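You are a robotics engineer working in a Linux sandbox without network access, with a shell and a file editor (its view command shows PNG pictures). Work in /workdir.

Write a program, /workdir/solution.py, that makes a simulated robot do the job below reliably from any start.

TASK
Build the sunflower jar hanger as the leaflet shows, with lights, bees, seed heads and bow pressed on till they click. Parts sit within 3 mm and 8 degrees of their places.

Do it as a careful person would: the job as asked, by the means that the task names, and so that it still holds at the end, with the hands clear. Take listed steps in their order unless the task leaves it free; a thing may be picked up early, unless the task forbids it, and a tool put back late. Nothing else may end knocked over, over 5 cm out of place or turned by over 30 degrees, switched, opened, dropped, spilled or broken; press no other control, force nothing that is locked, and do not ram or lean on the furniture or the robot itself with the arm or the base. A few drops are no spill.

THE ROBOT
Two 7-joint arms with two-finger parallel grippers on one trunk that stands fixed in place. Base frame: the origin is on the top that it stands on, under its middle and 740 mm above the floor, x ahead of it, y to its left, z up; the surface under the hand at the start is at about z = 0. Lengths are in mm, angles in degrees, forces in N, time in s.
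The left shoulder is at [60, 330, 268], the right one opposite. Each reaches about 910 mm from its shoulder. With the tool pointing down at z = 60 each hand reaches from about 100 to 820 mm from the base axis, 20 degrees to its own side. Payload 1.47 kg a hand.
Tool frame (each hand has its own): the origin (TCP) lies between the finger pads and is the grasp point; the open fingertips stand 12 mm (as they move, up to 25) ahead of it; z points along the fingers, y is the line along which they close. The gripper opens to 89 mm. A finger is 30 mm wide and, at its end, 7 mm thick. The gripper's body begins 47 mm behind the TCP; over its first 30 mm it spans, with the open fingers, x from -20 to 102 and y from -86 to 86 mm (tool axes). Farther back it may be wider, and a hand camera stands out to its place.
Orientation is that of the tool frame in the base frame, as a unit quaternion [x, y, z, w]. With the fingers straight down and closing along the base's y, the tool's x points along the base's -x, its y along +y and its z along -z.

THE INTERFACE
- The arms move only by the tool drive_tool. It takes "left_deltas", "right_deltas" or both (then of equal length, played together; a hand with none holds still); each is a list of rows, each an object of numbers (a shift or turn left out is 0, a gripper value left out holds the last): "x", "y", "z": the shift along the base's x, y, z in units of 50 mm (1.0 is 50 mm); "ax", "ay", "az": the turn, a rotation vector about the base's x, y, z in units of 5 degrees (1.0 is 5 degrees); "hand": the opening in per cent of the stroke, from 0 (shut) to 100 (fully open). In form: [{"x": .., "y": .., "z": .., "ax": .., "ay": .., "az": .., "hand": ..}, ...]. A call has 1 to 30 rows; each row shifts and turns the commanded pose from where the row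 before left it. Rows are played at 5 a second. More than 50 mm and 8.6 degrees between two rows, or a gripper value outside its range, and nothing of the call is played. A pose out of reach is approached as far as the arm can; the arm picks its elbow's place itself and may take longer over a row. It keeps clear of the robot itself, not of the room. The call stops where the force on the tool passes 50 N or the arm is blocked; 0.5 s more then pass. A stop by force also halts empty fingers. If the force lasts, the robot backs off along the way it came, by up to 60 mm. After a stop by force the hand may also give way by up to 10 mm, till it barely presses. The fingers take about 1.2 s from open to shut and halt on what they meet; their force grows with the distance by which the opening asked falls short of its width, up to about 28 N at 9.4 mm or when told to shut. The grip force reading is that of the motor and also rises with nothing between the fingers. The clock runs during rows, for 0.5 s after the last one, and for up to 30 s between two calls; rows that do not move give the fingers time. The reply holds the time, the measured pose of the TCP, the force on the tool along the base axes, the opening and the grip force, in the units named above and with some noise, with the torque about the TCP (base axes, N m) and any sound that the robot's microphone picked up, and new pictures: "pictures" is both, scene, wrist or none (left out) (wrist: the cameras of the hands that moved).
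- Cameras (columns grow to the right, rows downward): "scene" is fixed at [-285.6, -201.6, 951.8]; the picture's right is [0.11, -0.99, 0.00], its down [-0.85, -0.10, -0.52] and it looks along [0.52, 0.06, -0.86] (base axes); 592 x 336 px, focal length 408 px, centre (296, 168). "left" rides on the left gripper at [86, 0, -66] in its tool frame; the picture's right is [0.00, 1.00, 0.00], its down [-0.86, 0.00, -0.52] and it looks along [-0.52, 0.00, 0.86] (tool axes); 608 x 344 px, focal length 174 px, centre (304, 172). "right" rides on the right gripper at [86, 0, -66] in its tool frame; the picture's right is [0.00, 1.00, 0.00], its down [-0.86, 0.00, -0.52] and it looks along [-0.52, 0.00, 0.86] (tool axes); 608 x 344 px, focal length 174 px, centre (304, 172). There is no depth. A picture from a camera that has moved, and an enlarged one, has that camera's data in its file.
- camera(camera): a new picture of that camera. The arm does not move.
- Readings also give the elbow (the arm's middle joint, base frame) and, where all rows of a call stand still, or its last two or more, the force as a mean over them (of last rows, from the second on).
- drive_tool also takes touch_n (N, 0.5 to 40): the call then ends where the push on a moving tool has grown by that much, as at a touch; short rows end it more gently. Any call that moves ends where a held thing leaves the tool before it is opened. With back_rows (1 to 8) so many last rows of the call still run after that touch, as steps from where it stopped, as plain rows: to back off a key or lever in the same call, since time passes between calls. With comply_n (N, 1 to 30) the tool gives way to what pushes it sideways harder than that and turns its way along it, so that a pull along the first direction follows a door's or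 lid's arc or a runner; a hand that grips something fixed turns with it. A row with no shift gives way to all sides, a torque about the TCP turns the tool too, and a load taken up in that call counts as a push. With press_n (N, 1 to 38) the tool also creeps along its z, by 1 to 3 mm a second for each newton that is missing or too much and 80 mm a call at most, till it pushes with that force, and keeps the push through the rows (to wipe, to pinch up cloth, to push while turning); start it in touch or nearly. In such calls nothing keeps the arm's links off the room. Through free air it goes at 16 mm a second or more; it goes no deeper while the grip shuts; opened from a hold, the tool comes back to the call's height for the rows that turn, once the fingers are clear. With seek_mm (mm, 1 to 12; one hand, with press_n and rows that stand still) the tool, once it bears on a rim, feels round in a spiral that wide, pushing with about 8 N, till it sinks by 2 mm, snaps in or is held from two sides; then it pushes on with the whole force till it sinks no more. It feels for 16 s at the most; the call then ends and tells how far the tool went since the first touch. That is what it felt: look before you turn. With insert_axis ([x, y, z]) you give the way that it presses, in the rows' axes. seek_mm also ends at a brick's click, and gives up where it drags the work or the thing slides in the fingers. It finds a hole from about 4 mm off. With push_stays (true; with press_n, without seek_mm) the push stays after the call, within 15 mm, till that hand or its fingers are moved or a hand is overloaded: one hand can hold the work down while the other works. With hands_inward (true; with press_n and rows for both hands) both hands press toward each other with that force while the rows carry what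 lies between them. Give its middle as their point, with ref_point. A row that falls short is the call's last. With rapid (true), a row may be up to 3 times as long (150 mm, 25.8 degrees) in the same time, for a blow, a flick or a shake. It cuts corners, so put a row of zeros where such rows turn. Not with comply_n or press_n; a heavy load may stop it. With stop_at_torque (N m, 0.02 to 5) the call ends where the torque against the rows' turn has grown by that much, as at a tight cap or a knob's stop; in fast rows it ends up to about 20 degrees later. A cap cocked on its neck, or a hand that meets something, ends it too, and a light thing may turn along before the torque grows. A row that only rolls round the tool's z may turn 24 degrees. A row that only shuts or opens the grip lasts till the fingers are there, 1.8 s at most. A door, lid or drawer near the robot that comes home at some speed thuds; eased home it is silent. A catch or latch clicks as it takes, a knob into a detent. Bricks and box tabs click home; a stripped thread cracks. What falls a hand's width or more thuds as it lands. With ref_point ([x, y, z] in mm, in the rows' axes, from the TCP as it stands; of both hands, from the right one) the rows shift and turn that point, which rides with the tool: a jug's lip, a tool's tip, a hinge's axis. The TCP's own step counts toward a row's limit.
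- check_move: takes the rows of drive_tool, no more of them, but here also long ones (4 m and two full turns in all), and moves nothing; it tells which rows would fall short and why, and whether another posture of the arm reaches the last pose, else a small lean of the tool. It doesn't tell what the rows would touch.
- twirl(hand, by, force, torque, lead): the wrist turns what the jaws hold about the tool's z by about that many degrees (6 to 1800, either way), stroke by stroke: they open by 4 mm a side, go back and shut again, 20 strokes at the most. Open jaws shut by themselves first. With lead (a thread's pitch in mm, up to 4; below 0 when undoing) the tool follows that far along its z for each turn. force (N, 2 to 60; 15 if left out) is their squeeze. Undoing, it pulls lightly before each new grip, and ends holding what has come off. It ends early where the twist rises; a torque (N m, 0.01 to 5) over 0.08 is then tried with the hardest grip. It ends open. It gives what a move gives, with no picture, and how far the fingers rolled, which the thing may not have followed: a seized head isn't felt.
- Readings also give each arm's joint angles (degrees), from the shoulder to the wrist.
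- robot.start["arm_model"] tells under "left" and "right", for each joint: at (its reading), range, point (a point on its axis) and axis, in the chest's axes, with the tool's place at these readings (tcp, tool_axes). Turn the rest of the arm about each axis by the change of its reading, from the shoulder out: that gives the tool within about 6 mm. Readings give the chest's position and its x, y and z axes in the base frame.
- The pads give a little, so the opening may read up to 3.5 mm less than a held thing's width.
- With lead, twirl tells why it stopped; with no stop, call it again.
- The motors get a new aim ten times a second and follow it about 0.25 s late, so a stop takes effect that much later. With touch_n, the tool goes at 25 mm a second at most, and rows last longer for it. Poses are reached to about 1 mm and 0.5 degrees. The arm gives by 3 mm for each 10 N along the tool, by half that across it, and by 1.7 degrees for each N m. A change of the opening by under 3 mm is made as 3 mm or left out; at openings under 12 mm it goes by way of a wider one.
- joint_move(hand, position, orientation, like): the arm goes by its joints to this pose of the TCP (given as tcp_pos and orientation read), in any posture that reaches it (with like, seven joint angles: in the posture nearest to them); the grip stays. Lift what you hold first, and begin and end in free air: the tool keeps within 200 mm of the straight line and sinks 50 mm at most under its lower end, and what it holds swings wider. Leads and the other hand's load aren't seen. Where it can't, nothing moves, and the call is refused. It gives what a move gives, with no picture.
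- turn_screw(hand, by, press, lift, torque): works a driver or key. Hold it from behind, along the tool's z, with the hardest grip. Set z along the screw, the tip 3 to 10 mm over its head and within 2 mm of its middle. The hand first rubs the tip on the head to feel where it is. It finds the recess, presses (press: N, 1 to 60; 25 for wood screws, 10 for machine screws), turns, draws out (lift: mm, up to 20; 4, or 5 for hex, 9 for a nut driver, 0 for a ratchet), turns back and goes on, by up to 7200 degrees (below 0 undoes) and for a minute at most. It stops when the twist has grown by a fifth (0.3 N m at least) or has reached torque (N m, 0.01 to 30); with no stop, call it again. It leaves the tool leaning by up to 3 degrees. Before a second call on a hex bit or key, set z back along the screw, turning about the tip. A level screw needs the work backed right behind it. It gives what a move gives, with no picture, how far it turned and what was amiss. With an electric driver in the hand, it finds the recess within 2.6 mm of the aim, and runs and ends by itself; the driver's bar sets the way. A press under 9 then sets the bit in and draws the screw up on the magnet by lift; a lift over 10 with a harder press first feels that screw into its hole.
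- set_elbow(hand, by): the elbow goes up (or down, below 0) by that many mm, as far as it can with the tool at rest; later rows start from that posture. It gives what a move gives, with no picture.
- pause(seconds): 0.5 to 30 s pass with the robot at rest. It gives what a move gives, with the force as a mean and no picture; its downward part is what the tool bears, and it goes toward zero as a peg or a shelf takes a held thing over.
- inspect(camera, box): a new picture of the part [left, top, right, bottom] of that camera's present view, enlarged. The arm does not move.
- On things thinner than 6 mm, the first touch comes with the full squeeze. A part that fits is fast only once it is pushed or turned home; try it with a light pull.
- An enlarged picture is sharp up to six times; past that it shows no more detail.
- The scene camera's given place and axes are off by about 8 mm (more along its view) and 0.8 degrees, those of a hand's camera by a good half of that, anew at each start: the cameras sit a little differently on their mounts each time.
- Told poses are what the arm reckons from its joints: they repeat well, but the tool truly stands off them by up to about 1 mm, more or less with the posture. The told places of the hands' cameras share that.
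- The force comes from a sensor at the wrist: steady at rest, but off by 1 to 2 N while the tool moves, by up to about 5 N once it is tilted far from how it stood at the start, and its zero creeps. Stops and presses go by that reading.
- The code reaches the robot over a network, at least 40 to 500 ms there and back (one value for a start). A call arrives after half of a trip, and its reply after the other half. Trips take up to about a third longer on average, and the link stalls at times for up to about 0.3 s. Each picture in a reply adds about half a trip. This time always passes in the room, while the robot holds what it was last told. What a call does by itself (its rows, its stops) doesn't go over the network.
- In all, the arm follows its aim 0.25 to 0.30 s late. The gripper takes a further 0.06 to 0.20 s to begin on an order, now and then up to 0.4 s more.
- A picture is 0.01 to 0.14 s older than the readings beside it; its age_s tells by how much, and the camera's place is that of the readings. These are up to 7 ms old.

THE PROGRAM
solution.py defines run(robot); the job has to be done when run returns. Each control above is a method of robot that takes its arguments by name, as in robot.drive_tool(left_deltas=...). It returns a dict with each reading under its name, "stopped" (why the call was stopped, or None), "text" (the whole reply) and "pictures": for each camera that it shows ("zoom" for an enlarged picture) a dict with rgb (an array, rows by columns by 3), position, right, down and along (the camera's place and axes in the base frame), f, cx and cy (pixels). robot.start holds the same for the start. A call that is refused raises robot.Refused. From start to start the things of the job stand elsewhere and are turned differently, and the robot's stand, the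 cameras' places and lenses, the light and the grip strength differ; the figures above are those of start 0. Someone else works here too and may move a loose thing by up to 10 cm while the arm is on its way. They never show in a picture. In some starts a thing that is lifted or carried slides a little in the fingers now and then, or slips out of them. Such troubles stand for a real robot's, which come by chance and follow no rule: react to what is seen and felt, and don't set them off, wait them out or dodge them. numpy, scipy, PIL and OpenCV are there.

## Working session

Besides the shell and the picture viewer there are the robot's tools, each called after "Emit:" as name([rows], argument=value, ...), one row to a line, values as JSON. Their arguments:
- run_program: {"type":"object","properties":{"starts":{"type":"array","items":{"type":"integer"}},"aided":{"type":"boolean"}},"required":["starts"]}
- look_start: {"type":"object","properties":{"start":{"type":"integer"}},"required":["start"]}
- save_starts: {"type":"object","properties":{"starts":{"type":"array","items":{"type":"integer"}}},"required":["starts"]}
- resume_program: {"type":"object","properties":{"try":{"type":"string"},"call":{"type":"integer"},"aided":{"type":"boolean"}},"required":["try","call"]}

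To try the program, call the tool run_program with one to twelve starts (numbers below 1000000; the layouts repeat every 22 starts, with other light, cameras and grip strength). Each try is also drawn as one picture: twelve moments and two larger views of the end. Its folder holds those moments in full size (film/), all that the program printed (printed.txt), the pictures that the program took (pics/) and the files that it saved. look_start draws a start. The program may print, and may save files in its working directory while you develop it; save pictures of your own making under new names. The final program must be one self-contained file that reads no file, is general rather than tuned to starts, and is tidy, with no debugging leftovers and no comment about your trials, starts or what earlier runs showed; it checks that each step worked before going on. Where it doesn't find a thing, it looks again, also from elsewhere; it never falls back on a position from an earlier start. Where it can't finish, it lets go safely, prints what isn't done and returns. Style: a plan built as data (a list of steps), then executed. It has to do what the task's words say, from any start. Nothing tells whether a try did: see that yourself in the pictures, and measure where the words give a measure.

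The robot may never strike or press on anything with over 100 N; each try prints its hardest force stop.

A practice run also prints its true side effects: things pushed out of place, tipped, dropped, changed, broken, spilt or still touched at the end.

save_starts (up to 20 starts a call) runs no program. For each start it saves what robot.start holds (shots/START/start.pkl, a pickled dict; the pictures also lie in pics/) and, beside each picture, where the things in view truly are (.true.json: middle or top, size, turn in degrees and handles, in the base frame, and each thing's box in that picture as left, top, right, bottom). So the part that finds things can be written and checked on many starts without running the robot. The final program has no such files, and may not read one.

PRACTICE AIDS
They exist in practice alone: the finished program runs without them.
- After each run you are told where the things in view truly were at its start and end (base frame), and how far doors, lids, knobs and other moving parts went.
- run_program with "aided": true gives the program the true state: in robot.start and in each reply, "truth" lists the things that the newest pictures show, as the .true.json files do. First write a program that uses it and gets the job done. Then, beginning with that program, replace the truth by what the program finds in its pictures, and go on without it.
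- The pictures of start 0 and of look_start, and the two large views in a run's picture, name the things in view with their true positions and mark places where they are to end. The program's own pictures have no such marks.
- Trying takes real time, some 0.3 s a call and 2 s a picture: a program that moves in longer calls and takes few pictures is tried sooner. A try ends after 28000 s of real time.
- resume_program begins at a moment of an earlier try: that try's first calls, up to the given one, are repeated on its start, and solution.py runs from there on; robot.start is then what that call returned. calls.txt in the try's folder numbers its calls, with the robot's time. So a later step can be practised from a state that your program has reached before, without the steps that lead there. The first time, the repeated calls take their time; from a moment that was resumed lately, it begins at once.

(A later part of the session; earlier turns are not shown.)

```bash
cd /workdir; cat dev/src/90_worker.py dev/src/95_run.py
```

```text
# ---------------------------------------------------------------- doing the work

class Worker(Planner):
    """Picks the parts up, fits them and checks each step."""

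    def __init__(self, robot):
        super().__init__(robot)
        self.held = None  # the transfer that is under way
        self.inserted_by = None  # the hand that has just put a part on its seat

    def load(self, hand):
        if self.held and self.held.hand == hand:
            cloud = self.held.thing.kind.shape.cloud
            cloud = cloud[np.unique(np.round(cloud / 12), axis=0, return_index=True)[1]]
            return np.c_[apply(inverse(self.held.tool), cloud), np.full(len(cloud), 5.0)]

    def open_wide(self, hand, width):
        """Open the fingers so that the camera sees past them, as far as there is room."""
        for opening in (max(width + 20, 64), width + 20):
            if self.space_for(hand, opening).hand_gap(self.tool(hand)[None])[0] > 0:
                return self.grip(hand, opening)

    def lower(self, hand, goal, force, step=1.5, beyond=2.0):
        """Go straight down till something is touched; returns how high the tool then stands over the goal."""
        self.shift(hand, [0, 0, goal[2, 3] - beyond - self.tool(hand)[2, 3]], step=step, touch_n=force, rest=2)
        return self.tool(hand)[2, 3] - goal[2, 3]

    def close_on(self, transfer, goal):
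        """Go down round the thing to that pose of the tool, and shut the fingers on it."""
        hand, name = transfer.hand, transfer.thing.kind.name
        self.grip(hand, transfer.opening)
        self.move(hand, raised(goal, 22, transfer.slant), rest=2)
        self.move(hand, raised(goal, 5, transfer.slant), step=8, touch_n=4, rest=2)
        stopped = self.move(hand, goal, step=2, touch_n=4, rest=1)
        if apart(self.tool(hand), goal)[0] > 2.5:
            self.refused[hand].append(self.joints(hand))
            raise Trouble(f"the fingers can't get down beside the {name}")
        if stopped:
            self.shift(hand, [0, 0, 1])
        if not transfer.hold.suits(self.grip(hand, 0)):
            self.grip(hand, transfer.opening)
            raise Trouble(f"the fingers didn't close on the {name}")

    def slide_board(self, transfer, shift):
        """Draw the board over the table by its large post."""
        hand = transfer.hand
        self.travel(hand, transfer.posture, STROKE)
        self.sight_board(self.look(hand), self.board.middle)
        self.close_on(transfer, self.board.pose @ transfer.tool)
        before = self.tool(hand)
        self.shift(hand, shift, step=3, touch_n=14, rest=2)
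        self.board.pose = levelled(self.tool(hand) @ inverse(before) @ self.board.pose)
        self.grip(hand, transfer.opening)
        self.shift(hand, [0, 0, HOVER], step=15)
        self.grip(hand, STROKE)
        whole = self.look(hand)
        self.sight_board(whole, self.board.middle)
        self.take_stock(whole, self.board.middle, 260, 2)

    def make_room(self, steps):
        """Draw the board a little away from the robot, if that is in the way at one of the seats."""
        cramped, goal = [step for step in steps if self.crampedness(step, np.zeros(3))], None
        for _ in range(3 * bool(cramped)):
            try:
                if goal is None:
                    self.survey(self.board.middle)
                    self.survey(self.board.middle)
                    goal = self.board.middle + self.plan_slide(cramped)
                shift, ways = (goal - self.board.middle) * [1, 1, 0], self.grips(self.board)
                if ways and norm(shift) > 8:
                    self.slide_board(ways[0], shift)
            except MISHAPS as trouble:
                print(f"board: {trouble}")
                self.recover(trouble)

    def pick(self, transfer):
        """Take a last look at the thing from close by, then grip and lift it."""
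        hand, hold, name = transfer.hand, transfer.hold, transfer.thing.kind.name
        self.travel(hand, transfer.posture, transfer.opening)
        self.open_wide(hand, hold.width)
        expected = transfer.thing
        self.take_stock(self.look(hand), expected.middle, expected.kind.shape.radius + 55)
        planned = expected.pose @ transfer.tool
        options = [(thing, T) for thing in self.things if thing.kind is expected.kind and thing is not expected
                   for T in thing.kind.alike(thing.pose) if np.all(np.less(apart(T @ transfer.tool, planned), 20))]
        if not options:
            self.things = [thing for thing in self.things if thing is not expected]
            if not any(thing.kind is expected.kind and norm(thing.middle - expected.middle) < 40 for thing in self.things):
                self.suspect(expected.middle, 90, 1.5)
                self.refused[hand].append(transfer.posture)
            raise Trouble(f"the {name} isn't where it was")
        thing, T = min(options, key=lambda option: sum(apart(option[1] @ transfer.tool, planned)))
        goal = T @ transfer.tool
        way_down = np.array([raised(goal, by, transfer.slant) for by in (0, 10, 20, 35)])
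        if (any(thing.bears(other) for other in self.things)
                or self.space_for(hand, transfer.opening, (thing,)).hand_gap(way_down).min() < -0.8):
            raise Trouble(f"there is no room for the fingers round the {name}")
        self.close_on(transfer, goal)
        self.things.remove(thing)
        self.held = replace(transfer, thing=thing, tool=inverse(T) @ self.tool(hand))
        self.held.tool[:3, 3] -= self.held.tool[:3, 1] * ((self.held.tool[:3, 3] - transfer.tool[:3, 3]) @ self.held.tool[:3, 1])
        if self.board.bears(thing) and self.shift(hand, [0, 0, 32], step=4, touch_n=4):
            self.move(hand, goal, step=4, touch_n=10)
            self.release(8)
            self.refused[hand].append(transfer.posture)
            self.suspect(thing.middle, 60, 2)
            raise Trouble(f"the {name} is caught on the board")
        self.move(hand, raised(goal, HOVER, transfer.slant), step=15)

    def in_hand(self):
        """The held part, where it is taken to be."""
        held = self.held
        if self.opening(held.hand) < held.hold.width - 7 - held.hold.yields:
            raise Dropped(f"the {held.thing.kind.name} is no longer in the fingers")
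        return Thing(held.thing.kind, self.tool(held.hand) @ inverse(held.tool))

    def sight_held(self, whole):
        """Measure how the part sits in the fingers; returns it."""
        held, tool, guess = self.held, self.tool(self.held.hand), self.in_hand()
        picture = replace(self.enlarge(whole, guess.points, 10), gloom=0.3)
        thing, quality = refine([picture], guess, [2, 2, 1, 2, 2, 2], (3, 1.5, 0.7))
        if quality < GOOD + 0.1:
            slid = [Thing(guess.kind, tool @ twist([x, 0, z, 0, pitch, 0]) @ inverse(held.tool))
                    for x, z in ((0, 0), (-6, 0), (6, 0), (0, 5)) for pitch in (0, -12, 12)]
            thing, quality = max([(thing, quality + 0.1)] + [
                refine([picture], start, [4, 4, 4, 6, 6, 4], (5, 3, 1.5, 0.7)) for start in slid], key=lambda found: found[1])
        if quality < FAIR:
            raise Trouble(f"the {guess.kind.name} can't be made out in the fingers")
        if thing.kind in self.fallen:
            thing = right_way_up(picture, thing)
        held.tool = inverse(thing.pose) @ tool
        return thing

    def carry(self, poses):
        """Bring the held part over the easiest of these poses; returns its number."""
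        held = self.held
        for self.ease in EASES:
            space = self.space_for(held.hand, held.hold.width + 8)
            costs, postures = self.costs(space, raised(np.array(poses), 2 * self.ease), held.tool[None])
            if np.isfinite(costs.min()):
                self.travel(held.hand, postures[np.argmin(costs), 0])
                return np.argmin(costs)
        raise Trouble(f"the {held.thing.kind.name} can't be brought to its place in this grip")

    def release(self, *spares):
        held = self.held
        self.held = None
        for spare in spares:
            self.grip(held.hand, held.hold.width + spare)
        self.shift(held.hand, [0, 0, HOVER], step=15)

    def set_down(self):
        """Put the held part on its free spot of the table."""
        held, hand = self.held, self.held.hand
        self.carry([held.spot])
        whole = self.look(hand)
        thing, placed = self.in_hand(), Thing(held.thing.kind, held.spot)
        self.take_stock(whole, placed.middle, 120, covered=[thing])
        goal = held.spot @ held.tool
        if (cKDTree(self.obstacles(())[:, :2]).query(placed.cloud[:, :2])[0].min() < 8
                or self.space_for(hand, held.hold.width + 12).hand_gap(raised(goal, 2)[None])[0] < -0.8):
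            raise Trouble(f"the spot for the {thing.kind.name} isn't free")
        self.move(hand, raised(goal, 7), step=10, touch_n=5, rest=1)
        too_high = all(self.lower(hand, goal, force, 1.2, 3) > 3 for force in (2, 4))
        if too_high and held.troubles < 2:
            raise Trouble(f"the {thing.kind.name} can't be set down")
        self.release(9, 12)
        if np.allclose(placed.pose[2], placed.rest[2]) and not too_high:
            self.things.append(placed)
        else:
            self.fallen.add(thing.kind)
            self.suspect(placed.middle, 70, 3)

    def feel_in(self, step, hand, goal, width):
        """Lower the held part to the tool's goal, feeling round if it bears on a rim; returns whether it went in."""
        for height in (6, 2.5):
            self.move(hand, raised(goal, step.entry + height), step=4, rest=2)
        left, inside = self.lower(hand, goal, 4), min(step.entry - 2.2, 3.5)
        if left > step.entry + 3:
            self.refused[hand].append(self.joints(hand))
            self.suspect(goal[:3, 3], 60, 2)
            raise Trouble(f"something is in the way of the {step.kind.name}")
        if left > inside:
            self.shift(hand, [], rest=2, press_n=5, seek_mm=width, insert_axis=[0, 0, -1])
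            x, y, left = self.tool(hand)[:3, 3] - goal[:3, 3]
            if left < inside:
                self.board.pose = flat(x, y) @ self.board.pose
        return left < inside

    def insert(self, step):
        """Put the held part onto its pin or into its hole, and let go once it is there."""
        held, hand = self.held, self.held.hand
        seats = step.kind.alike(step.seat)
        seat = seats[self.carry(self.board.pose @ seats)]
        self.clicked = went_in = False
        for width in (2.5, 2.5, 4, 4):
            goal = self.board.pose @ seat @ held.tool
            self.move(hand, raised(goal, step.entry + 12), step=15, touch_n=8)
            whole, before = self.look(hand, goal[:3, 3]), self.in_hand()
            thing = self.sight_held(whole)
            self.sight_board(whole, apply(self.board.pose, seat[:3, 3]), [thing])
            goal = self.board.pose @ seat @ held.tool
            if np.any(np.greater(apart(self.tool(hand), raised(goal, step.entry + 12)), (25, 10))):
                raise Trouble(f"the {step.kind.name} or the board has shifted")
            sure = went_in and np.all(np.less(off_seat(thing, before.pose), (1.5, 4)))  # it went in without sliding
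            went_in = self.feel_in(step, hand, goal, width)
            if went_in and (self.clicked or sure or self.sits(step, self.in_hand(), self.look(hand, goal[:3, 3]), 4)):
                self.inserted_by = hand
                return self.release(8)
            self.shift(hand, [0, 0, goal[2, 3] + step.entry + 6 - self.tool(hand)[2, 3]], step=8)
        held.troubles += 1
        raise Trouble(f"the {step.kind.name} won't go on")

    def sits(self, step, guess, whole, within):
        """Whether the picture shows the part, taken to be at the guess, within that distance of its seat."""
        picture = replace(self.enlarge(whole, guess.points, 12), gloom=0.4)
        thing, quality = refine([picture], guess, [2, 2, 1, 2, 2, 4], (4, 2, 1, 0.7), BOARD_TOP - guess.pose[2, 3])
        return quality > FAIR and np.all(np.less(off_seat(thing, self.board.pose @ step.seat), (within, 7)))

    def press(self, step, hand):
        """Push the part home with the shut fingertips, harder and harder till it clicks; returns the hand that did so."""
        hand, goal, q = self.plan_press(step, hand)
        if np.abs(q - self.joints(hand)).max() > 20:
            self.travel(hand, q, 0)
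        self.grip(hand, 0)
        self.move(hand, raised(goal, 8), step=15, touch_n=8, rest=3)
        idle = self.force(hand)
        loads = (10, 20, 29, 37, 43, 46, 48) if self.lower(hand, goal, 3, 1.2, 4) < 5 else ()
        touch, pushed = self.tool(hand)[:3, 3], np.zeros(3)
        for load in loads:
            push = (give(hand, self.joints(hand)) @ (self.force(hand) - idle - load * UP)
                    + (touch - self.tool(hand)[:3, 3]) * [1, 1, 0])
            if self.clicked or self.shift(hand, push, rest=3):
                break
            pushed += push
        self.shift(hand, -pushed, step=5)
        if not self.clicked:
            self.refused[hand].append(self.joints(hand))
        self.shift(hand, [0, 0, HOVER - 10], step=15)
        return hand

    def check(self, step, hand):
        """Look at the board, from other sides if need be; returns whether the part sits on it as it should."""
        self.open_wide(hand, step.kind.holds[0].width)
        for turn in (0, 120, 120):
            seated = Thing(step.kind, self.board.pose @ step.seat)
            yaws = yaw_of(self.tool(hand)) + 180 + turn + np.array([-60, -30, 0, 30, 60])
            if turn and not self.view(hand, seated.middle, 190, (15, 30, 45), yaws):
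                continue
            whole = self.look(hand, seated.middle)
            with suppress(Trouble):
                self.sight_board(whole, seated.middle, [seated])
            if self.sits(step, Thing(step.kind, self.board.pose @ step.seat), whole, 2.5):
                return True
        return False

    def secure(self, step):
        """Press the inserted part home if it clicks, and make sure that it sits."""
        for _ in range(3 * step.clicks):
            if not self.clicked:
                self.inserted_by = self.press(step, self.inserted_by)
        sits = self.check(step, self.inserted_by) or self.clicked
        self.inserted_by = None
        if not sits:
            self.suspect(apply(self.board.pose, step.seat[:3, 3]), 60, 2)
            raise Trouble(f"the {step.kind.name} doesn't sit right")
        if step.clicks and not self.clicked:
            print(f"{step.name}: it sits in its place, but no click was heard")
        self.done.append(step)

    def next_transfer(self, step):
        """Plan the next transfer, looking round till there is one."""
        if self.doubt.max() > 1:
            self.survey()
        for _ in range(14):
            transfer = self.plan(step)
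            if transfer:
                return transfer
            self.survey()
        raise Missing(f"no {step.kind.name} can be found that a hand can take")

    def advance(self, step):
        """Do the next thing that the step needs."""
        if self.held and self.held.troubles > (self.held.spot is None):
            self.held = self.aside([self.held]) or self.held
        if self.inserted_by:
            self.secure(step)
        elif not self.held:
            self.pick(self.next_transfer(step))
        elif self.held.spot is None:
            self.insert(step)
        else:
            self.set_down()

    def recover(self, trouble):
        """Get the hands clear after trouble, and note where a lost part may lie."""
        if self.held and isinstance(trouble, Dropped):
            self.suspect(self.tool(self.held.hand)[:3, 3], 120, 3)
            self.fallen.add(self.held.thing.kind)
            self.held = None
            self.call("pause", seconds=2)
        if self.held:
            self.held.troubles += 1
            self.refused[self.held.hand].append(self.joints(self.held.hand))
        for hand in HANDS:
            with suppress(Trouble):
                self.rise(hand)

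    def carry_out(self, step):
        """Do one step of the plan, trying again after trouble."""
        troubles = 0
        for _ in range(70):
            try:
                self.advance(step)
            except MISHAPS as trouble:
                print(f"{step.name}: {trouble}")
                troubles += 7 if isinstance(trouble, Missing) else 1
                self.recover(trouble)
            if step in self.done:
                return
            if troubles > 20:
                break
        raise Trouble(f"the {step.name} can't be fitted")

    def stand_clear(self):
        """Put down what is still held, and take the hands away from the work."""
        with suppress(*MISHAPS):
            if self.held:
                self.held = self.aside([self.held]) or self.held
                if self.held.spot is not None:
                    self.set_down()
        with suppress(Trouble):
            if self.held:
                self.lower(self.held.hand, np.eye(4), 4, 10)
                self.release(12)
        for hand in HANDS if self.leaflet is not None else ():
            with suppress(*MISHAPS):
                self.rise(hand)
                self.park(hand)


def off_seat(thing, seat):
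    """How far, and by what angle, a thing lies from its seat."""
    if not thing.kind.turns:
        return norm(thing.pose[:3, 3] - seat[:3, 3]), lean_of(inverse(seat) @ thing.pose)
    distances, angles = apart(thing.kind.alike(seat), thing.pose)
    return distances[0], angles.min()
# ---------------------------------------------------------------- the job, in the leaflet's order

PLAN = [
    *(Step(f"leaf {n}", LEAF, flat(x, y, BOARD_TOP, yaw), 8.8) for n, (x, y, yaw) in enumerate(LEAF_PLACES, 1)),
    Step("welcome plate", PLATE, flat(-82, -52, BOARD_TOP), 8.7),
    Step("raffia band", BAND, flat(-139, 0, BOARD_TOP), 17),
    *(Step(f"bee {n}", BEE, flat(*at, BOARD_TOP), 5.3, True) for n, at in enumerate(BEE_PINS, 1)),
    *(Step(f"light {n}", LIGHT, flat(*at, 4), 8, True) for n, at in enumerate(LIGHT_HOLES, 1)),
    *(Step(f"{size} orange ring", RINGS[size, "orange"], flat(*at, 22), 31) for size, at in POSTS.items()),
    *(Step(f"{size} yellow ring", RINGS[size, "yellow"], flat(*at, 34, 180 / 14), 19) for size, at in POSTS.items()),
    *(Step(HEADS[size].name, HEADS[size], flat(*at, 46), 7, True) for size, at in POSTS.items()),
    Step("bow", BOW, flat(*BAND_PINS[0], 23), 6, True),
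]


def run(robot):
    worker = Worker(robot)
    try:
        worker.get_bearings()
        worker.make_room(PLAN)
        for step in PLAN:
            worker.carry_out(step)
    except MISHAPS as trouble:
        print(f"Stopped: {trouble}.")
    worker.stand_clear()
    missing = [step.name for step in PLAN if step not in worker.done]
    print("Not done: " + ", ".join(missing) if missing else "The jar hanger is built.")
```

```bash
cd /workdir; cat dev/src/80_planner.py dev/src/75_scout.py
```

```text
# ---------------------------------------------------------------- planning how to move a part

EASES = (0.0, 0.6, 1.3)  # shares of the safety margins that are given up in turn where there is little room


@dataclass(eq=False)
class Step:
    name: str
    kind: Kind
    seat: np.ndarray  # the part's place on the board
    entry: float  # how far over its seat it first meets the board's pin or hole
    clicks: bool = False


@dataclass(eq=False)
class Transfer:
    """One pick and place."""
    thing: Thing
    hand: str
    hold: Hold
    tool: np.ndarray  # in the thing's frame
    opening: float
    posture: np.ndarray  # in which the hand stands over the thing
    cost: float
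    slant: float = 0.0  # of the way down to the thing
    spot: np.ndarray = None  # the pose in which the thing is set down, unless it goes to its seat
    troubles: int = 0


def can_set_down(tools):
    """Whether the tools, given over a level surface, point down and keep the hand off it."""
    balls = hand_balls(20)[1]
    return ((tools[:, 2, 2] < -0.25) & ((apply(tools, balls[:, :3])[..., 2] - balls[:, 3]).min(1) > 4)
            & (apply(tools, box((-15, 0, 20), (15, 0, 25)))[..., 2].min(1) > -3))


def hanging(way):
    """The pose of a held thing when the fingers point straight down, and it or they reach the table."""
    T = pose(R=downward(0)) @ inverse(way.tool)
    return raised(T, max(-apply(T, way.thing.kind.shape.points)[:, 2].min(), 27))


def tipping(thing, tool):
    """The pose just over the table from which a thing, gripped so and let go, falls upright or onto its side; and its cost."""
    shape, on_back = thing.kind.shape, thing.rest[2, 2] < -0.5
    tools = np.array([pose(R=downward(0, tilt)) for tilt in range(-72, 55, 2)])
    poses = tools @ inverse(tool)
    pads, rest = ((apply(tools, balls[:, :3])[..., 2] - balls[:, 3]).min(1) for balls in hand_balls(40))
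    lowest = apply(poses, shape.points)[..., 2].min(1)
    drop = np.maximum(lowest - np.minimum(pads - 2.5, rest - 8), 2)
    lean = np.degrees(np.arccos(np.clip(poses[:, 2, 2], -1, 1)))
    balance = np.degrees(np.arctan2((shape.points @ np.cross(tool[:3, 1], UP)).max(), shape.height / 2))
    costs = np.where(lean < balance - (4 if on_back else 25), lean / 10,
                     np.where(on_back & (np.abs(lean - 90) < 1.5), 12, np.inf)) + np.where(drop < 13, drop / 2, np.inf)
    k = np.argmin(costs)
    return flat(z=drop[k] - lowest[k]) @ poses[k], costs[k]


class Planner(Scout):
    """Chooses the part, the hand and the grip, and where to set a part down in between."""

    def costs(self, space, poses, tools, per_degree=1 / 15, slant=0.0):
        """What it takes to grip a thing in each pose (rows) at each tool pose (columns), and the postures over it."""
        tools = np.asarray(poses)[:, None] @ tools
        costs, postures = space.reach(tools, self.joints(space.hand), slant=slant)
        return costs + per_degree * lean_of(tools), postures

    def grips(self, thing, without=()):
        """The ways in which the hands can take the thing where it lies, the easiest first."""
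        if any(thing.bears(other) for other in self.things if other not in without):
            return []
        ways = []
        for hand in HANDS:
            for hold in (hold for hold in thing.kind.holds if hold.rest[2, :3] @ thing.pose[2, :3] > 0.3):
                tools = hold.tools(self.ease > 0)
                for spare, slant, penalty in [(12, 0, 0.0), (7, 0, 1.5)] + [(9, 1.4, 1.0)] * (self.ease > 0):
                    space = self.space_for(hand, hold.width + spare, (thing, *without))
                    extra = penalty + hold.cost + 0.4 * (hand in self.parked)
                    costs, postures = (a[0] for a in self.costs(space, [thing.pose], tools, slant=slant))
                    ways += [Transfer(thing, hand, hold, tool, hold.width + spare, q, cost + extra, slant)
                             for tool, q, cost in zip(tools, postures, costs) if np.isfinite(cost)]
                    tools = tools[np.isinf(costs)]
                    if not len(tools):
                        break
        return sorted(ways, key=lambda way: way.cost)

    def seat_costs(self, step, hand, tools, without):
        """What it takes to bring the part to its seat with each of these grips."""
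        space = self.space_for(hand, step.kind.holds[0].width + 8, without)
        return self.costs(space, step.kind.alike(self.board.pose @ step.seat), tools)[0].min(0)

    def spots(self, thing):
        """Free places on the table, those with room round them and on the way to the board first."""
        taken = np.vstack([self.obstacles((thing,))[::4], self.cells[~self.seen | (self.doubt == 0) | (self.doubt > 1)]])
        room = cKDTree(taken[:, :2]).query(self.cells[:, :2])[0] - max(thing.kind.shape.radius, 20)
        cost = (norm(self.cells - thing.middle) + norm(self.cells - self.board.middle)) / 300 + np.maximum(70 - room, 0) / 15
        chosen = []
        for k in np.argsort(cost + 0.3 * RANDOM.random(len(cost))):
            if room[k] > 15 and len(chosen) < 30 and all(norm(self.cells[k] - other) > 55 for other, _ in chosen):
                chosen.append((self.cells[k], cost[k]))
        return chosen

    def grips_to_seat(self, step, thing):
        """For each hand the best few grips in which it can bring the thing to its seat: (room, tools, costs)."""
        hold, onward = thing.kind.holds[0], []
        tools = hold.tools(self.ease > 0)
        for hand in HANDS:
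            costs = self.seat_costs(step, hand, tools, (thing,))
            best = np.argsort(costs)[:min(4, np.isfinite(costs).sum())]
            onward += [(self.space_for(hand, hold.width + 12, (thing,)), tools[best], costs[best])] * (len(best) > 0)
        return onward

    def grips_to_right(self, thing):
        """For each hand the grips in which it can stand the lying thing up or tip it over: (room, tools, costs)."""
        onward = []
        for hold in (hold for hold in thing.kind.holds if hold.rest is thing.rest):
            tools = hold.tools()[can_set_down(hold.tools()) | np.isfinite([tipping(thing, tool)[1] for tool in hold.tools()])]
            onward += [(self.space_for(hand, hold.width + 12, (thing,)), tools, lean_of(thing.rest @ tools) / 15)
                       for hand in HANDS if len(tools)]
        return onward

    def by_way_of_table(self, ways, rest, onward=None):
        """The best of these ways to set their thing down in that rest, where one of the onward grips can take it."""
        ways = [way for way in ways if can_set_down(rest @ way.tool[None])[0]]
        ways = [way for hand in HANDS for way in [way for way in ways if way.hand == hand][:4]]
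        if not ways or onward == []:
            return None
        thing, found = ways[0].thing, []
        spaces = [self.space_for(way.hand, way.hold.width + 12, (thing,)) for way in ways]
        for spot, spot_cost in self.spots(thing):
            poses = np.array([flat(*spot, yaw) @ rest for yaw in AROUND])
            after = 0.0 if onward is None else np.min(
                [(self.costs(space, poses, tools)[0] + costs).min(1) for space, tools, costs in onward], 0)
            if np.isinf(np.min(after)):
                continue
            totals = np.array([way.cost + spot_cost + after + self.costs(space, poses, way.tool[None], 1 / 40)[0][:, 0]
                               for way, space in zip(ways, spaces)])
            k, turn = np.unravel_index(np.argmin(totals), totals.shape)
            if np.isfinite(totals[k, turn]):
                found.append(replace(ways[k], cost=totals[k, turn], spot=poses[turn]))
            if len(found) == 4:
                break
        return min(found, key=lambda way: way.cost, default=None)

    def aside(self, ways):
        """The best of these ways to put their thing out of the way: upright, else as it lay, else as it hangs."""
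        rests = [UPRIGHT, ways[0].hold.rest, hanging(ways[0])] if ways else []
        return next(filter(None, (self.by_way_of_table(ways, rest) for rest in rests)), None)

    def tip_over(self, ways):
        """The best of these ways to turn their thing, which lies on its back or side, toward upright."""
        options = sorted(((way, *tipping(way.thing, way.tool)) for way in ways), key=lambda option: option[0].cost + 2 * option[2])
        return next(filter(None, (self.by_way_of_table([way], T) for way, T, cost in options[:4] if np.isfinite(cost))), None)

    def straight_to_seat(self, step, ways):
        """The best of these ways that goes on to the seat in the same grip, or None."""
        found = []
        for hand in HANDS:
            some = [way for way in ways if way.hand == hand and way.hold is step.kind.holds[0]]
            costs = self.seat_costs(step, hand, np.array([way.tool for way in some]), (some[0].thing,)) if some else ()
            found += [replace(way, cost=way.cost + cost) for way, cost in zip(some, costs) if np.isfinite(cost)]
        return min(found, key=lambda way: way.cost, default=None)

    def transfers(self, step):
        """Transfers that bring a part for that step nearer to its seat, the best sort first; None where there is none."""
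        near_seat = cKDTree(Thing(step.kind, self.board.pose @ step.seat).cloud[:, :2])
        in_the_way = [thing for thing in self.things if near_seat.query(thing.cloud[:, :2])[0].min() < 3]
        for other in in_the_way:
            if other.kind is not step.kind:
                yield self.aside(self.grips(other))
        parts = ([thing for thing in in_the_way if thing.kind is step.kind]
                 or [thing for thing in self.things if thing.kind is step.kind])
        free = sorted(filter(None, map(self.grips, parts)), key=lambda ways: ways[0].cost)
        yield min(filter(None, (self.straight_to_seat(step, ways) for ways in free)), key=lambda way: way.cost, default=None)
        for ways in free:
            yield self.by_way_of_table(ways, UPRIGHT, self.grips_to_seat(step, ways[0].thing))
        for ways in (ways for ways in free if ways[0].hold.rest is not UPRIGHT):
            yield self.by_way_of_table(ways, UPRIGHT) or self.tip_over(ways)
            yield self.by_way_of_table(ways, ways[0].hold.rest, self.grips_to_right(ways[0].thing))
        for thing in (thing for thing in parts if all(ways[0].thing is not thing for ways in free)):
            for other in sorted(self.things, key=lambda other: norm(other.middle - thing.middle))[1:4]:
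                if self.grips(thing, (other,)):
                    yield self.aside(self.grips(other))

    def plan(self, step):
        """The next transfer for that step, with full margins if that can be; None if there is none."""
        for self.ease in (0.0, 0.3, 1.0):
            for transfer in filter(None, self.transfers(step)):
                return transfer
        self.ease = 0.0

    def crampedness(self, step, shift):
        """How hard the step's seat is to get at, with the board shifted so far; 0 if there is room enough."""
        step = replace(step, seat=inverse(self.board.pose) @ pose(shift) @ self.board.pose @ step.seat)
        cost = min(self.seat_costs(step, hand, step.kind.holds[0].tools(), (self.board,)).min() for hand in HANDS)
        return np.clip(cost - 2.5, 0, 10)

    def plan_slide(self, steps):
        """The shift of the board that gives most room at these seats without its running into anything."""
        others = cKDTree(self.obstacles((self.board,))[:, :2])
        outline = self.board.cloud[::5]

        def cost(shift):
            room = others.query(outline[:, :2] + shift[:2])[0].min() if others.n else np.inf
            return (sum(self.crampedness(step, shift) for step in steps) + norm(shift) / 30 + max(20 - room, 0) / 5
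                    + 10 * (~self.on_table(outline + 1.3 * shift)).any())

        return min([np.zeros(3), *level(oval(20, count=12), 0), *level(oval(33, count=12), 0)], key=cost)

    def plan_press(self, step, hand):
        """How to set the shut fingertips, or their lower edge, on the seated part: hand, pose and posture over it."""
        top = apply(self.board.pose @ step.seat, [0, 0, step.kind.shape.height])
        tools = np.array([pose(top, downward(yaw_of(self.tool(hand)) + yaw, tilt)) @ flat(-13.5 * np.sign(tilt), 0, -fingertip(0))
                          for yaw in AROUND for tilt in (0, 8, -8, 15, -15, 22, -22, 30, -30)])
        for self.ease in EASES:
            options = [(cost + 2 * (arm != hand) + lean_of(tool) / 3, arm, tool, q) for arm in HANDS
                       for cost, q, tool in zip(*self.space_for(arm, 0).reach(tools, self.joints(arm), 45), tools)
                       if np.isfinite(cost)]
            if options:
                return min(options, key=lambda option: option[0])[1:]
        raise Trouble(f"no hand can press on the {step.kind.name}")
class Scout(Mover):
    """Knows where things are, and looks for them."""

    def __init__(self, robot):
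        super().__init__(robot)
        self.board, self.things, self.clutter = None, [], np.zeros((0, 3))
        self.done, self.views, self.fallen = [], [], set()
        self.cells = self.doubt = self.seen = None

    @property
    def fitted(self):
        return [Thing(step.kind, self.board.pose @ step.seat) for step in self.done]

    def obstacles(self, without):
        """Points on all but these things; the board and whatever bears them count as a little lower than they are."""
        clouds = [self.clutter + [0, 0, 6]]
        for thing in [self.board, *self.fitted, *self.things] if self.board else []:
            if thing not in without:
                bears = thing is self.board or any(thing.bears(other) for other in without)
                clouds.append(thing.cloud - 3 * bears * UP)
        return np.vstack(clouds)

    def get_bearings(self):
        """Find the leaflet and the board, turning the hands if need be, and calibrate both cameras."""
        pictures = [self.picture(data, name) for name, data in self.robot.start["pictures"].items()]
        for turn in (40, -80, None):
            self.leaflet = find_leaflet(pictures)
            poses, share = max((rough_boards(p) for p in pictures), key=lambda found: found[1])
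            if self.leaflet is not None and share > 0.15:
                break
            if turn is None:
                raise Trouble("the leaflet and the board can't be found")
            for hand in HANDS:
                self.shift(hand, [0, 0, 30, 0, 0, turn], touch_n=10)
                pictures.append(self.look(hand))
        self.board = Thing(BOARD, poses[0])
        views = [view for hand in sorted(HANDS, key=lambda hand: -norm(SHOULDER[hand] - self.board.middle))
                 for view in self.calibrate(hand)]
        self.leaflet = find_leaflet(views, self.leaflet)
        self.lay_out_cells()

    def calibrate(self, hand):
        """Find how the camera sits on its mount, from views of the board from several sides; returns these."""
        wholes, views, yaws = [], [], list(range(0, 360, 20))
        for along, slopes in ((0, (25, 10, 40)), (100, (10, 25)), (-100, (35, 20)), (0, (5, 20))) * 2:
            aim = apply(self.board.pose, [along, 0, BOARD_TOP])
            try:
                if len(views) == 4 or not (self.view(hand, aim, 240, slopes, yaws or AROUND)
                                           or self.view(hand, aim, 280, (10, 30, 45))):
                    continue
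            except Trouble:
                continue
            wholes.append(self.look(hand))
            if not views:
                self.find_board(wholes[0])
            views.append(self.enlarge(wholes[-1], self.board.points, 8, 4, 2))
            yaws = [yaw for yaw in yaws if abs(wrap(yaw - yaw_of(self.tool(hand)) - 180)) > 55]
        start = self.board.pose

        def place(x, picture):
            return picture.camera @ inverse(twist(x[:6])) @ inverse(picture.camera) @ start @ flat(*x[6:])

        x, found = fit(views, BOARD.shape, place, [5, 5, 5, 0.6, 0.6, 0.6, 20, 20, 0.02, 5], (12, 6, 3, 1.5, 0.7, 0.7))
        if found < 0.6 * BOARD.clear:
            raise Trouble(f"the {hand} camera can't be calibrated on the board")
        self.mount_error[hand], self.board.pose = twist(x[:6]), start @ flat(*x[6:])
        self.calibrated.add(hand)
        return [replace(whole, camera=whole.camera @ self.mount_error[hand]) for whole in wholes]

    def find_board(self, whole):
        """Look for the board all over the picture."""
        guesses = [refine([whole], Thing(BOARD, T), [10, 10, 5, 1, 1, 4], (12, 6, 3, 1.5))
                   for T in [*rough_boards(whole)[0], self.board.pose]]
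        self.board.pose = levelled(max(guesses, key=lambda guess: guess[1])[0].pose)

    def sight_board(self, whole, near, covered=()):
        """Measure the board anew, most closely round a point."""
        whole = replace(whole, hidden=whole.hidden.copy())
        for thing in [*self.fitted, *self.things, *covered]:
            whole.hide(thing.points)
        pictures = [whole, self.enlarge(whole, near[None], 70, 3)]
        for reaches in ((3, 1.5, 0.7), (6, 3, 1.5, 0.7)):
            board, quality = refine(pictures, Thing(BOARD, levelled(self.board.pose)), [3, 3, 1, 0.1, 0.1, 1], reaches)
            if quality > FAIR:
                self.board.pose = board.pose
                return
            self.find_board(whole)
        raise Trouble("the board can't be made out")

    def on_table(self, points):
        """Whether the points lie over the table, and not behind the leaflet."""
        x, y, _ = np.moveaxis(apply(inverse(self.leaflet), points), -1, 0)
        behind = (x > -3) & (np.abs(y) < LEAFLET_SIZE[0] / 2 + 5)
        return (x > TABLE[0][0] + 10) & (x < TABLE[0][1] - 10) & (np.abs(y) < TABLE[1][1] - 10) & ~behind

    def lay_out_cells(self):
        """Points all over the table, and how likely each is to hold something unknown that the hands can reach."""
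        (x0, x1), (y0, y1) = TABLE
        self.cells = apply(self.leaflet, level(np.mgrid[x0:x1 + 30:30, y0:y1 + 30:30].reshape(2, -1).T, 0))
        reach = np.min([norm(self.cells[:, :2] - SHOULDER[hand][:2]) for hand in HANDS], 0)
        taken = (norm(self.cells[:, None] - FIXED_BALLS[:, :3]) < FIXED_BALLS[:, 3] + 10).any(1)
        self.doubt = (self.on_table(self.cells) & ~taken) * np.clip((900 - reach) / 150, 0, 1)
        self.seen = np.zeros(len(self.cells), bool)

    def take_stock(self, whole, middle, radius, tiles=1, slant=2.0, covered=()):
        """Bring what is known up to date, within that radius of the middle."""
        def of_interest(points):
            rays = points - whole.camera[:3, 3]
            return (self.on_table(points) & (norm(rays[..., :2]) < -slant * rays[..., 2])
                    & (norm(points[..., :2] - middle[:2]) < radius))

        whole = replace(whole, hidden=whole.hidden.copy())
        half, length = LEAFLET_SIZE[0] / 2 + 4, LEAFLET_SIZE[1] + 4
        whole.hide(apply(self.leaflet, on_leaflet(np.array([-half, half, half, -half]), np.array([0, 0, length, length]))))
        for thing in covered:
            whole.hide(apply(thing.pose, box(thing.kind.shape.points.min(0), thing.kind.shape.points.max(0), 2)))
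        area = level(np.mgrid[-radius:radius:25j, -radius:radius:25j].reshape(2, -1).T + middle[:2], 6)
        area = area[of_interest(area) & whole.shows(whole.project(area))]
        if not len(area):
            return
        picture = self.enlarge(whole, area, radius / 12, 4, tiles)
        top = Map(picture, area[:, :2].min(0) - radius / 12, area[:, :2].max(0) + radius / 12, 1.0, of_interest, self.fallen)
        kept = [thing for thing in self.things if top.sees(thing.cloud).mean() < 0.7]
        found, unknown = top.things([self.board, *self.fitted, *kept], [thing for thing in self.things if thing not in kept])
        whole.hide_balls(FIXED_BALLS + [0, 0, 0, 12])
        unknown = unknown[whole.shows(whole.project(unknown))]
        self.things = kept + found
        self.clutter = np.vstack([self.clutter[~top.sees(self.clutter)], unknown])
        for thing in self.things:
            self.clutter = self.clutter[cKDTree(thing.cloud[:, :2]).query(self.clutter[:, :2])[0] > 8]
        seen = top.sees(self.cells + [0, 0, 6])
        whole_cell = np.all([top.sees(self.cells + [x, y, 6]) for x in (-20, 20) for y in (-20, 20)], 0)
        self.seen |= seen
        self.doubt *= np.where(whole_cell, 0.04, np.where(seen, 0.4, 1.0))
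        if len(unknown):
            self.suspect(unknown[::10], 25, 0.5)

    def suspect(self, points, spread, doubt):
        """Note that something unknown may lie round these points."""
        distance = cKDTree(np.reshape(points, (-1, 3))[:, :2]).query(self.cells[:, :2])[0]
        self.doubt = np.maximum(self.doubt, doubt * np.exp(-(distance / spread) ** 2) * (self.doubt > 0))

    def survey(self, target=None):
        """Look at the target, or where something unknown is likeliest, from another side than before."""
        if target is None:
            want = self.doubt / (1 + (norm(self.cells - self.board.middle) / 500) ** 2)
            target = self.cells[np.argmax(np.exp(-(norm(self.cells[:, None] - self.cells) / 170) ** 2) @ want * want ** 0.3)]
        self.doubt *= 1 - 0.6 * np.exp(-(norm(self.cells - target) / 60) ** 2)
        before = [yaw for place, yaw in self.views if norm(place - target) < 130][-3:]
        yaws = [yaw for yaw in AROUND if all(abs(wrap(yaw - other)) > 40 for other in before)]
        for height, some in ((370, yaws), (260, yaws), (370, AROUND)):
            for hand in sorted(HANDS, key=lambda hand: abs(norm(SHOULDER[hand] - target) - 450) + 150 * (hand in self.parked)):
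                if self.view(hand, target, height, (0, 15, 30, 45), some):
                    self.views.append((target, yaw_of(self.tool(hand)) + 180))
                    return self.take_stock(self.look(hand), target, 1.2 * height, 4, 1.25)
```

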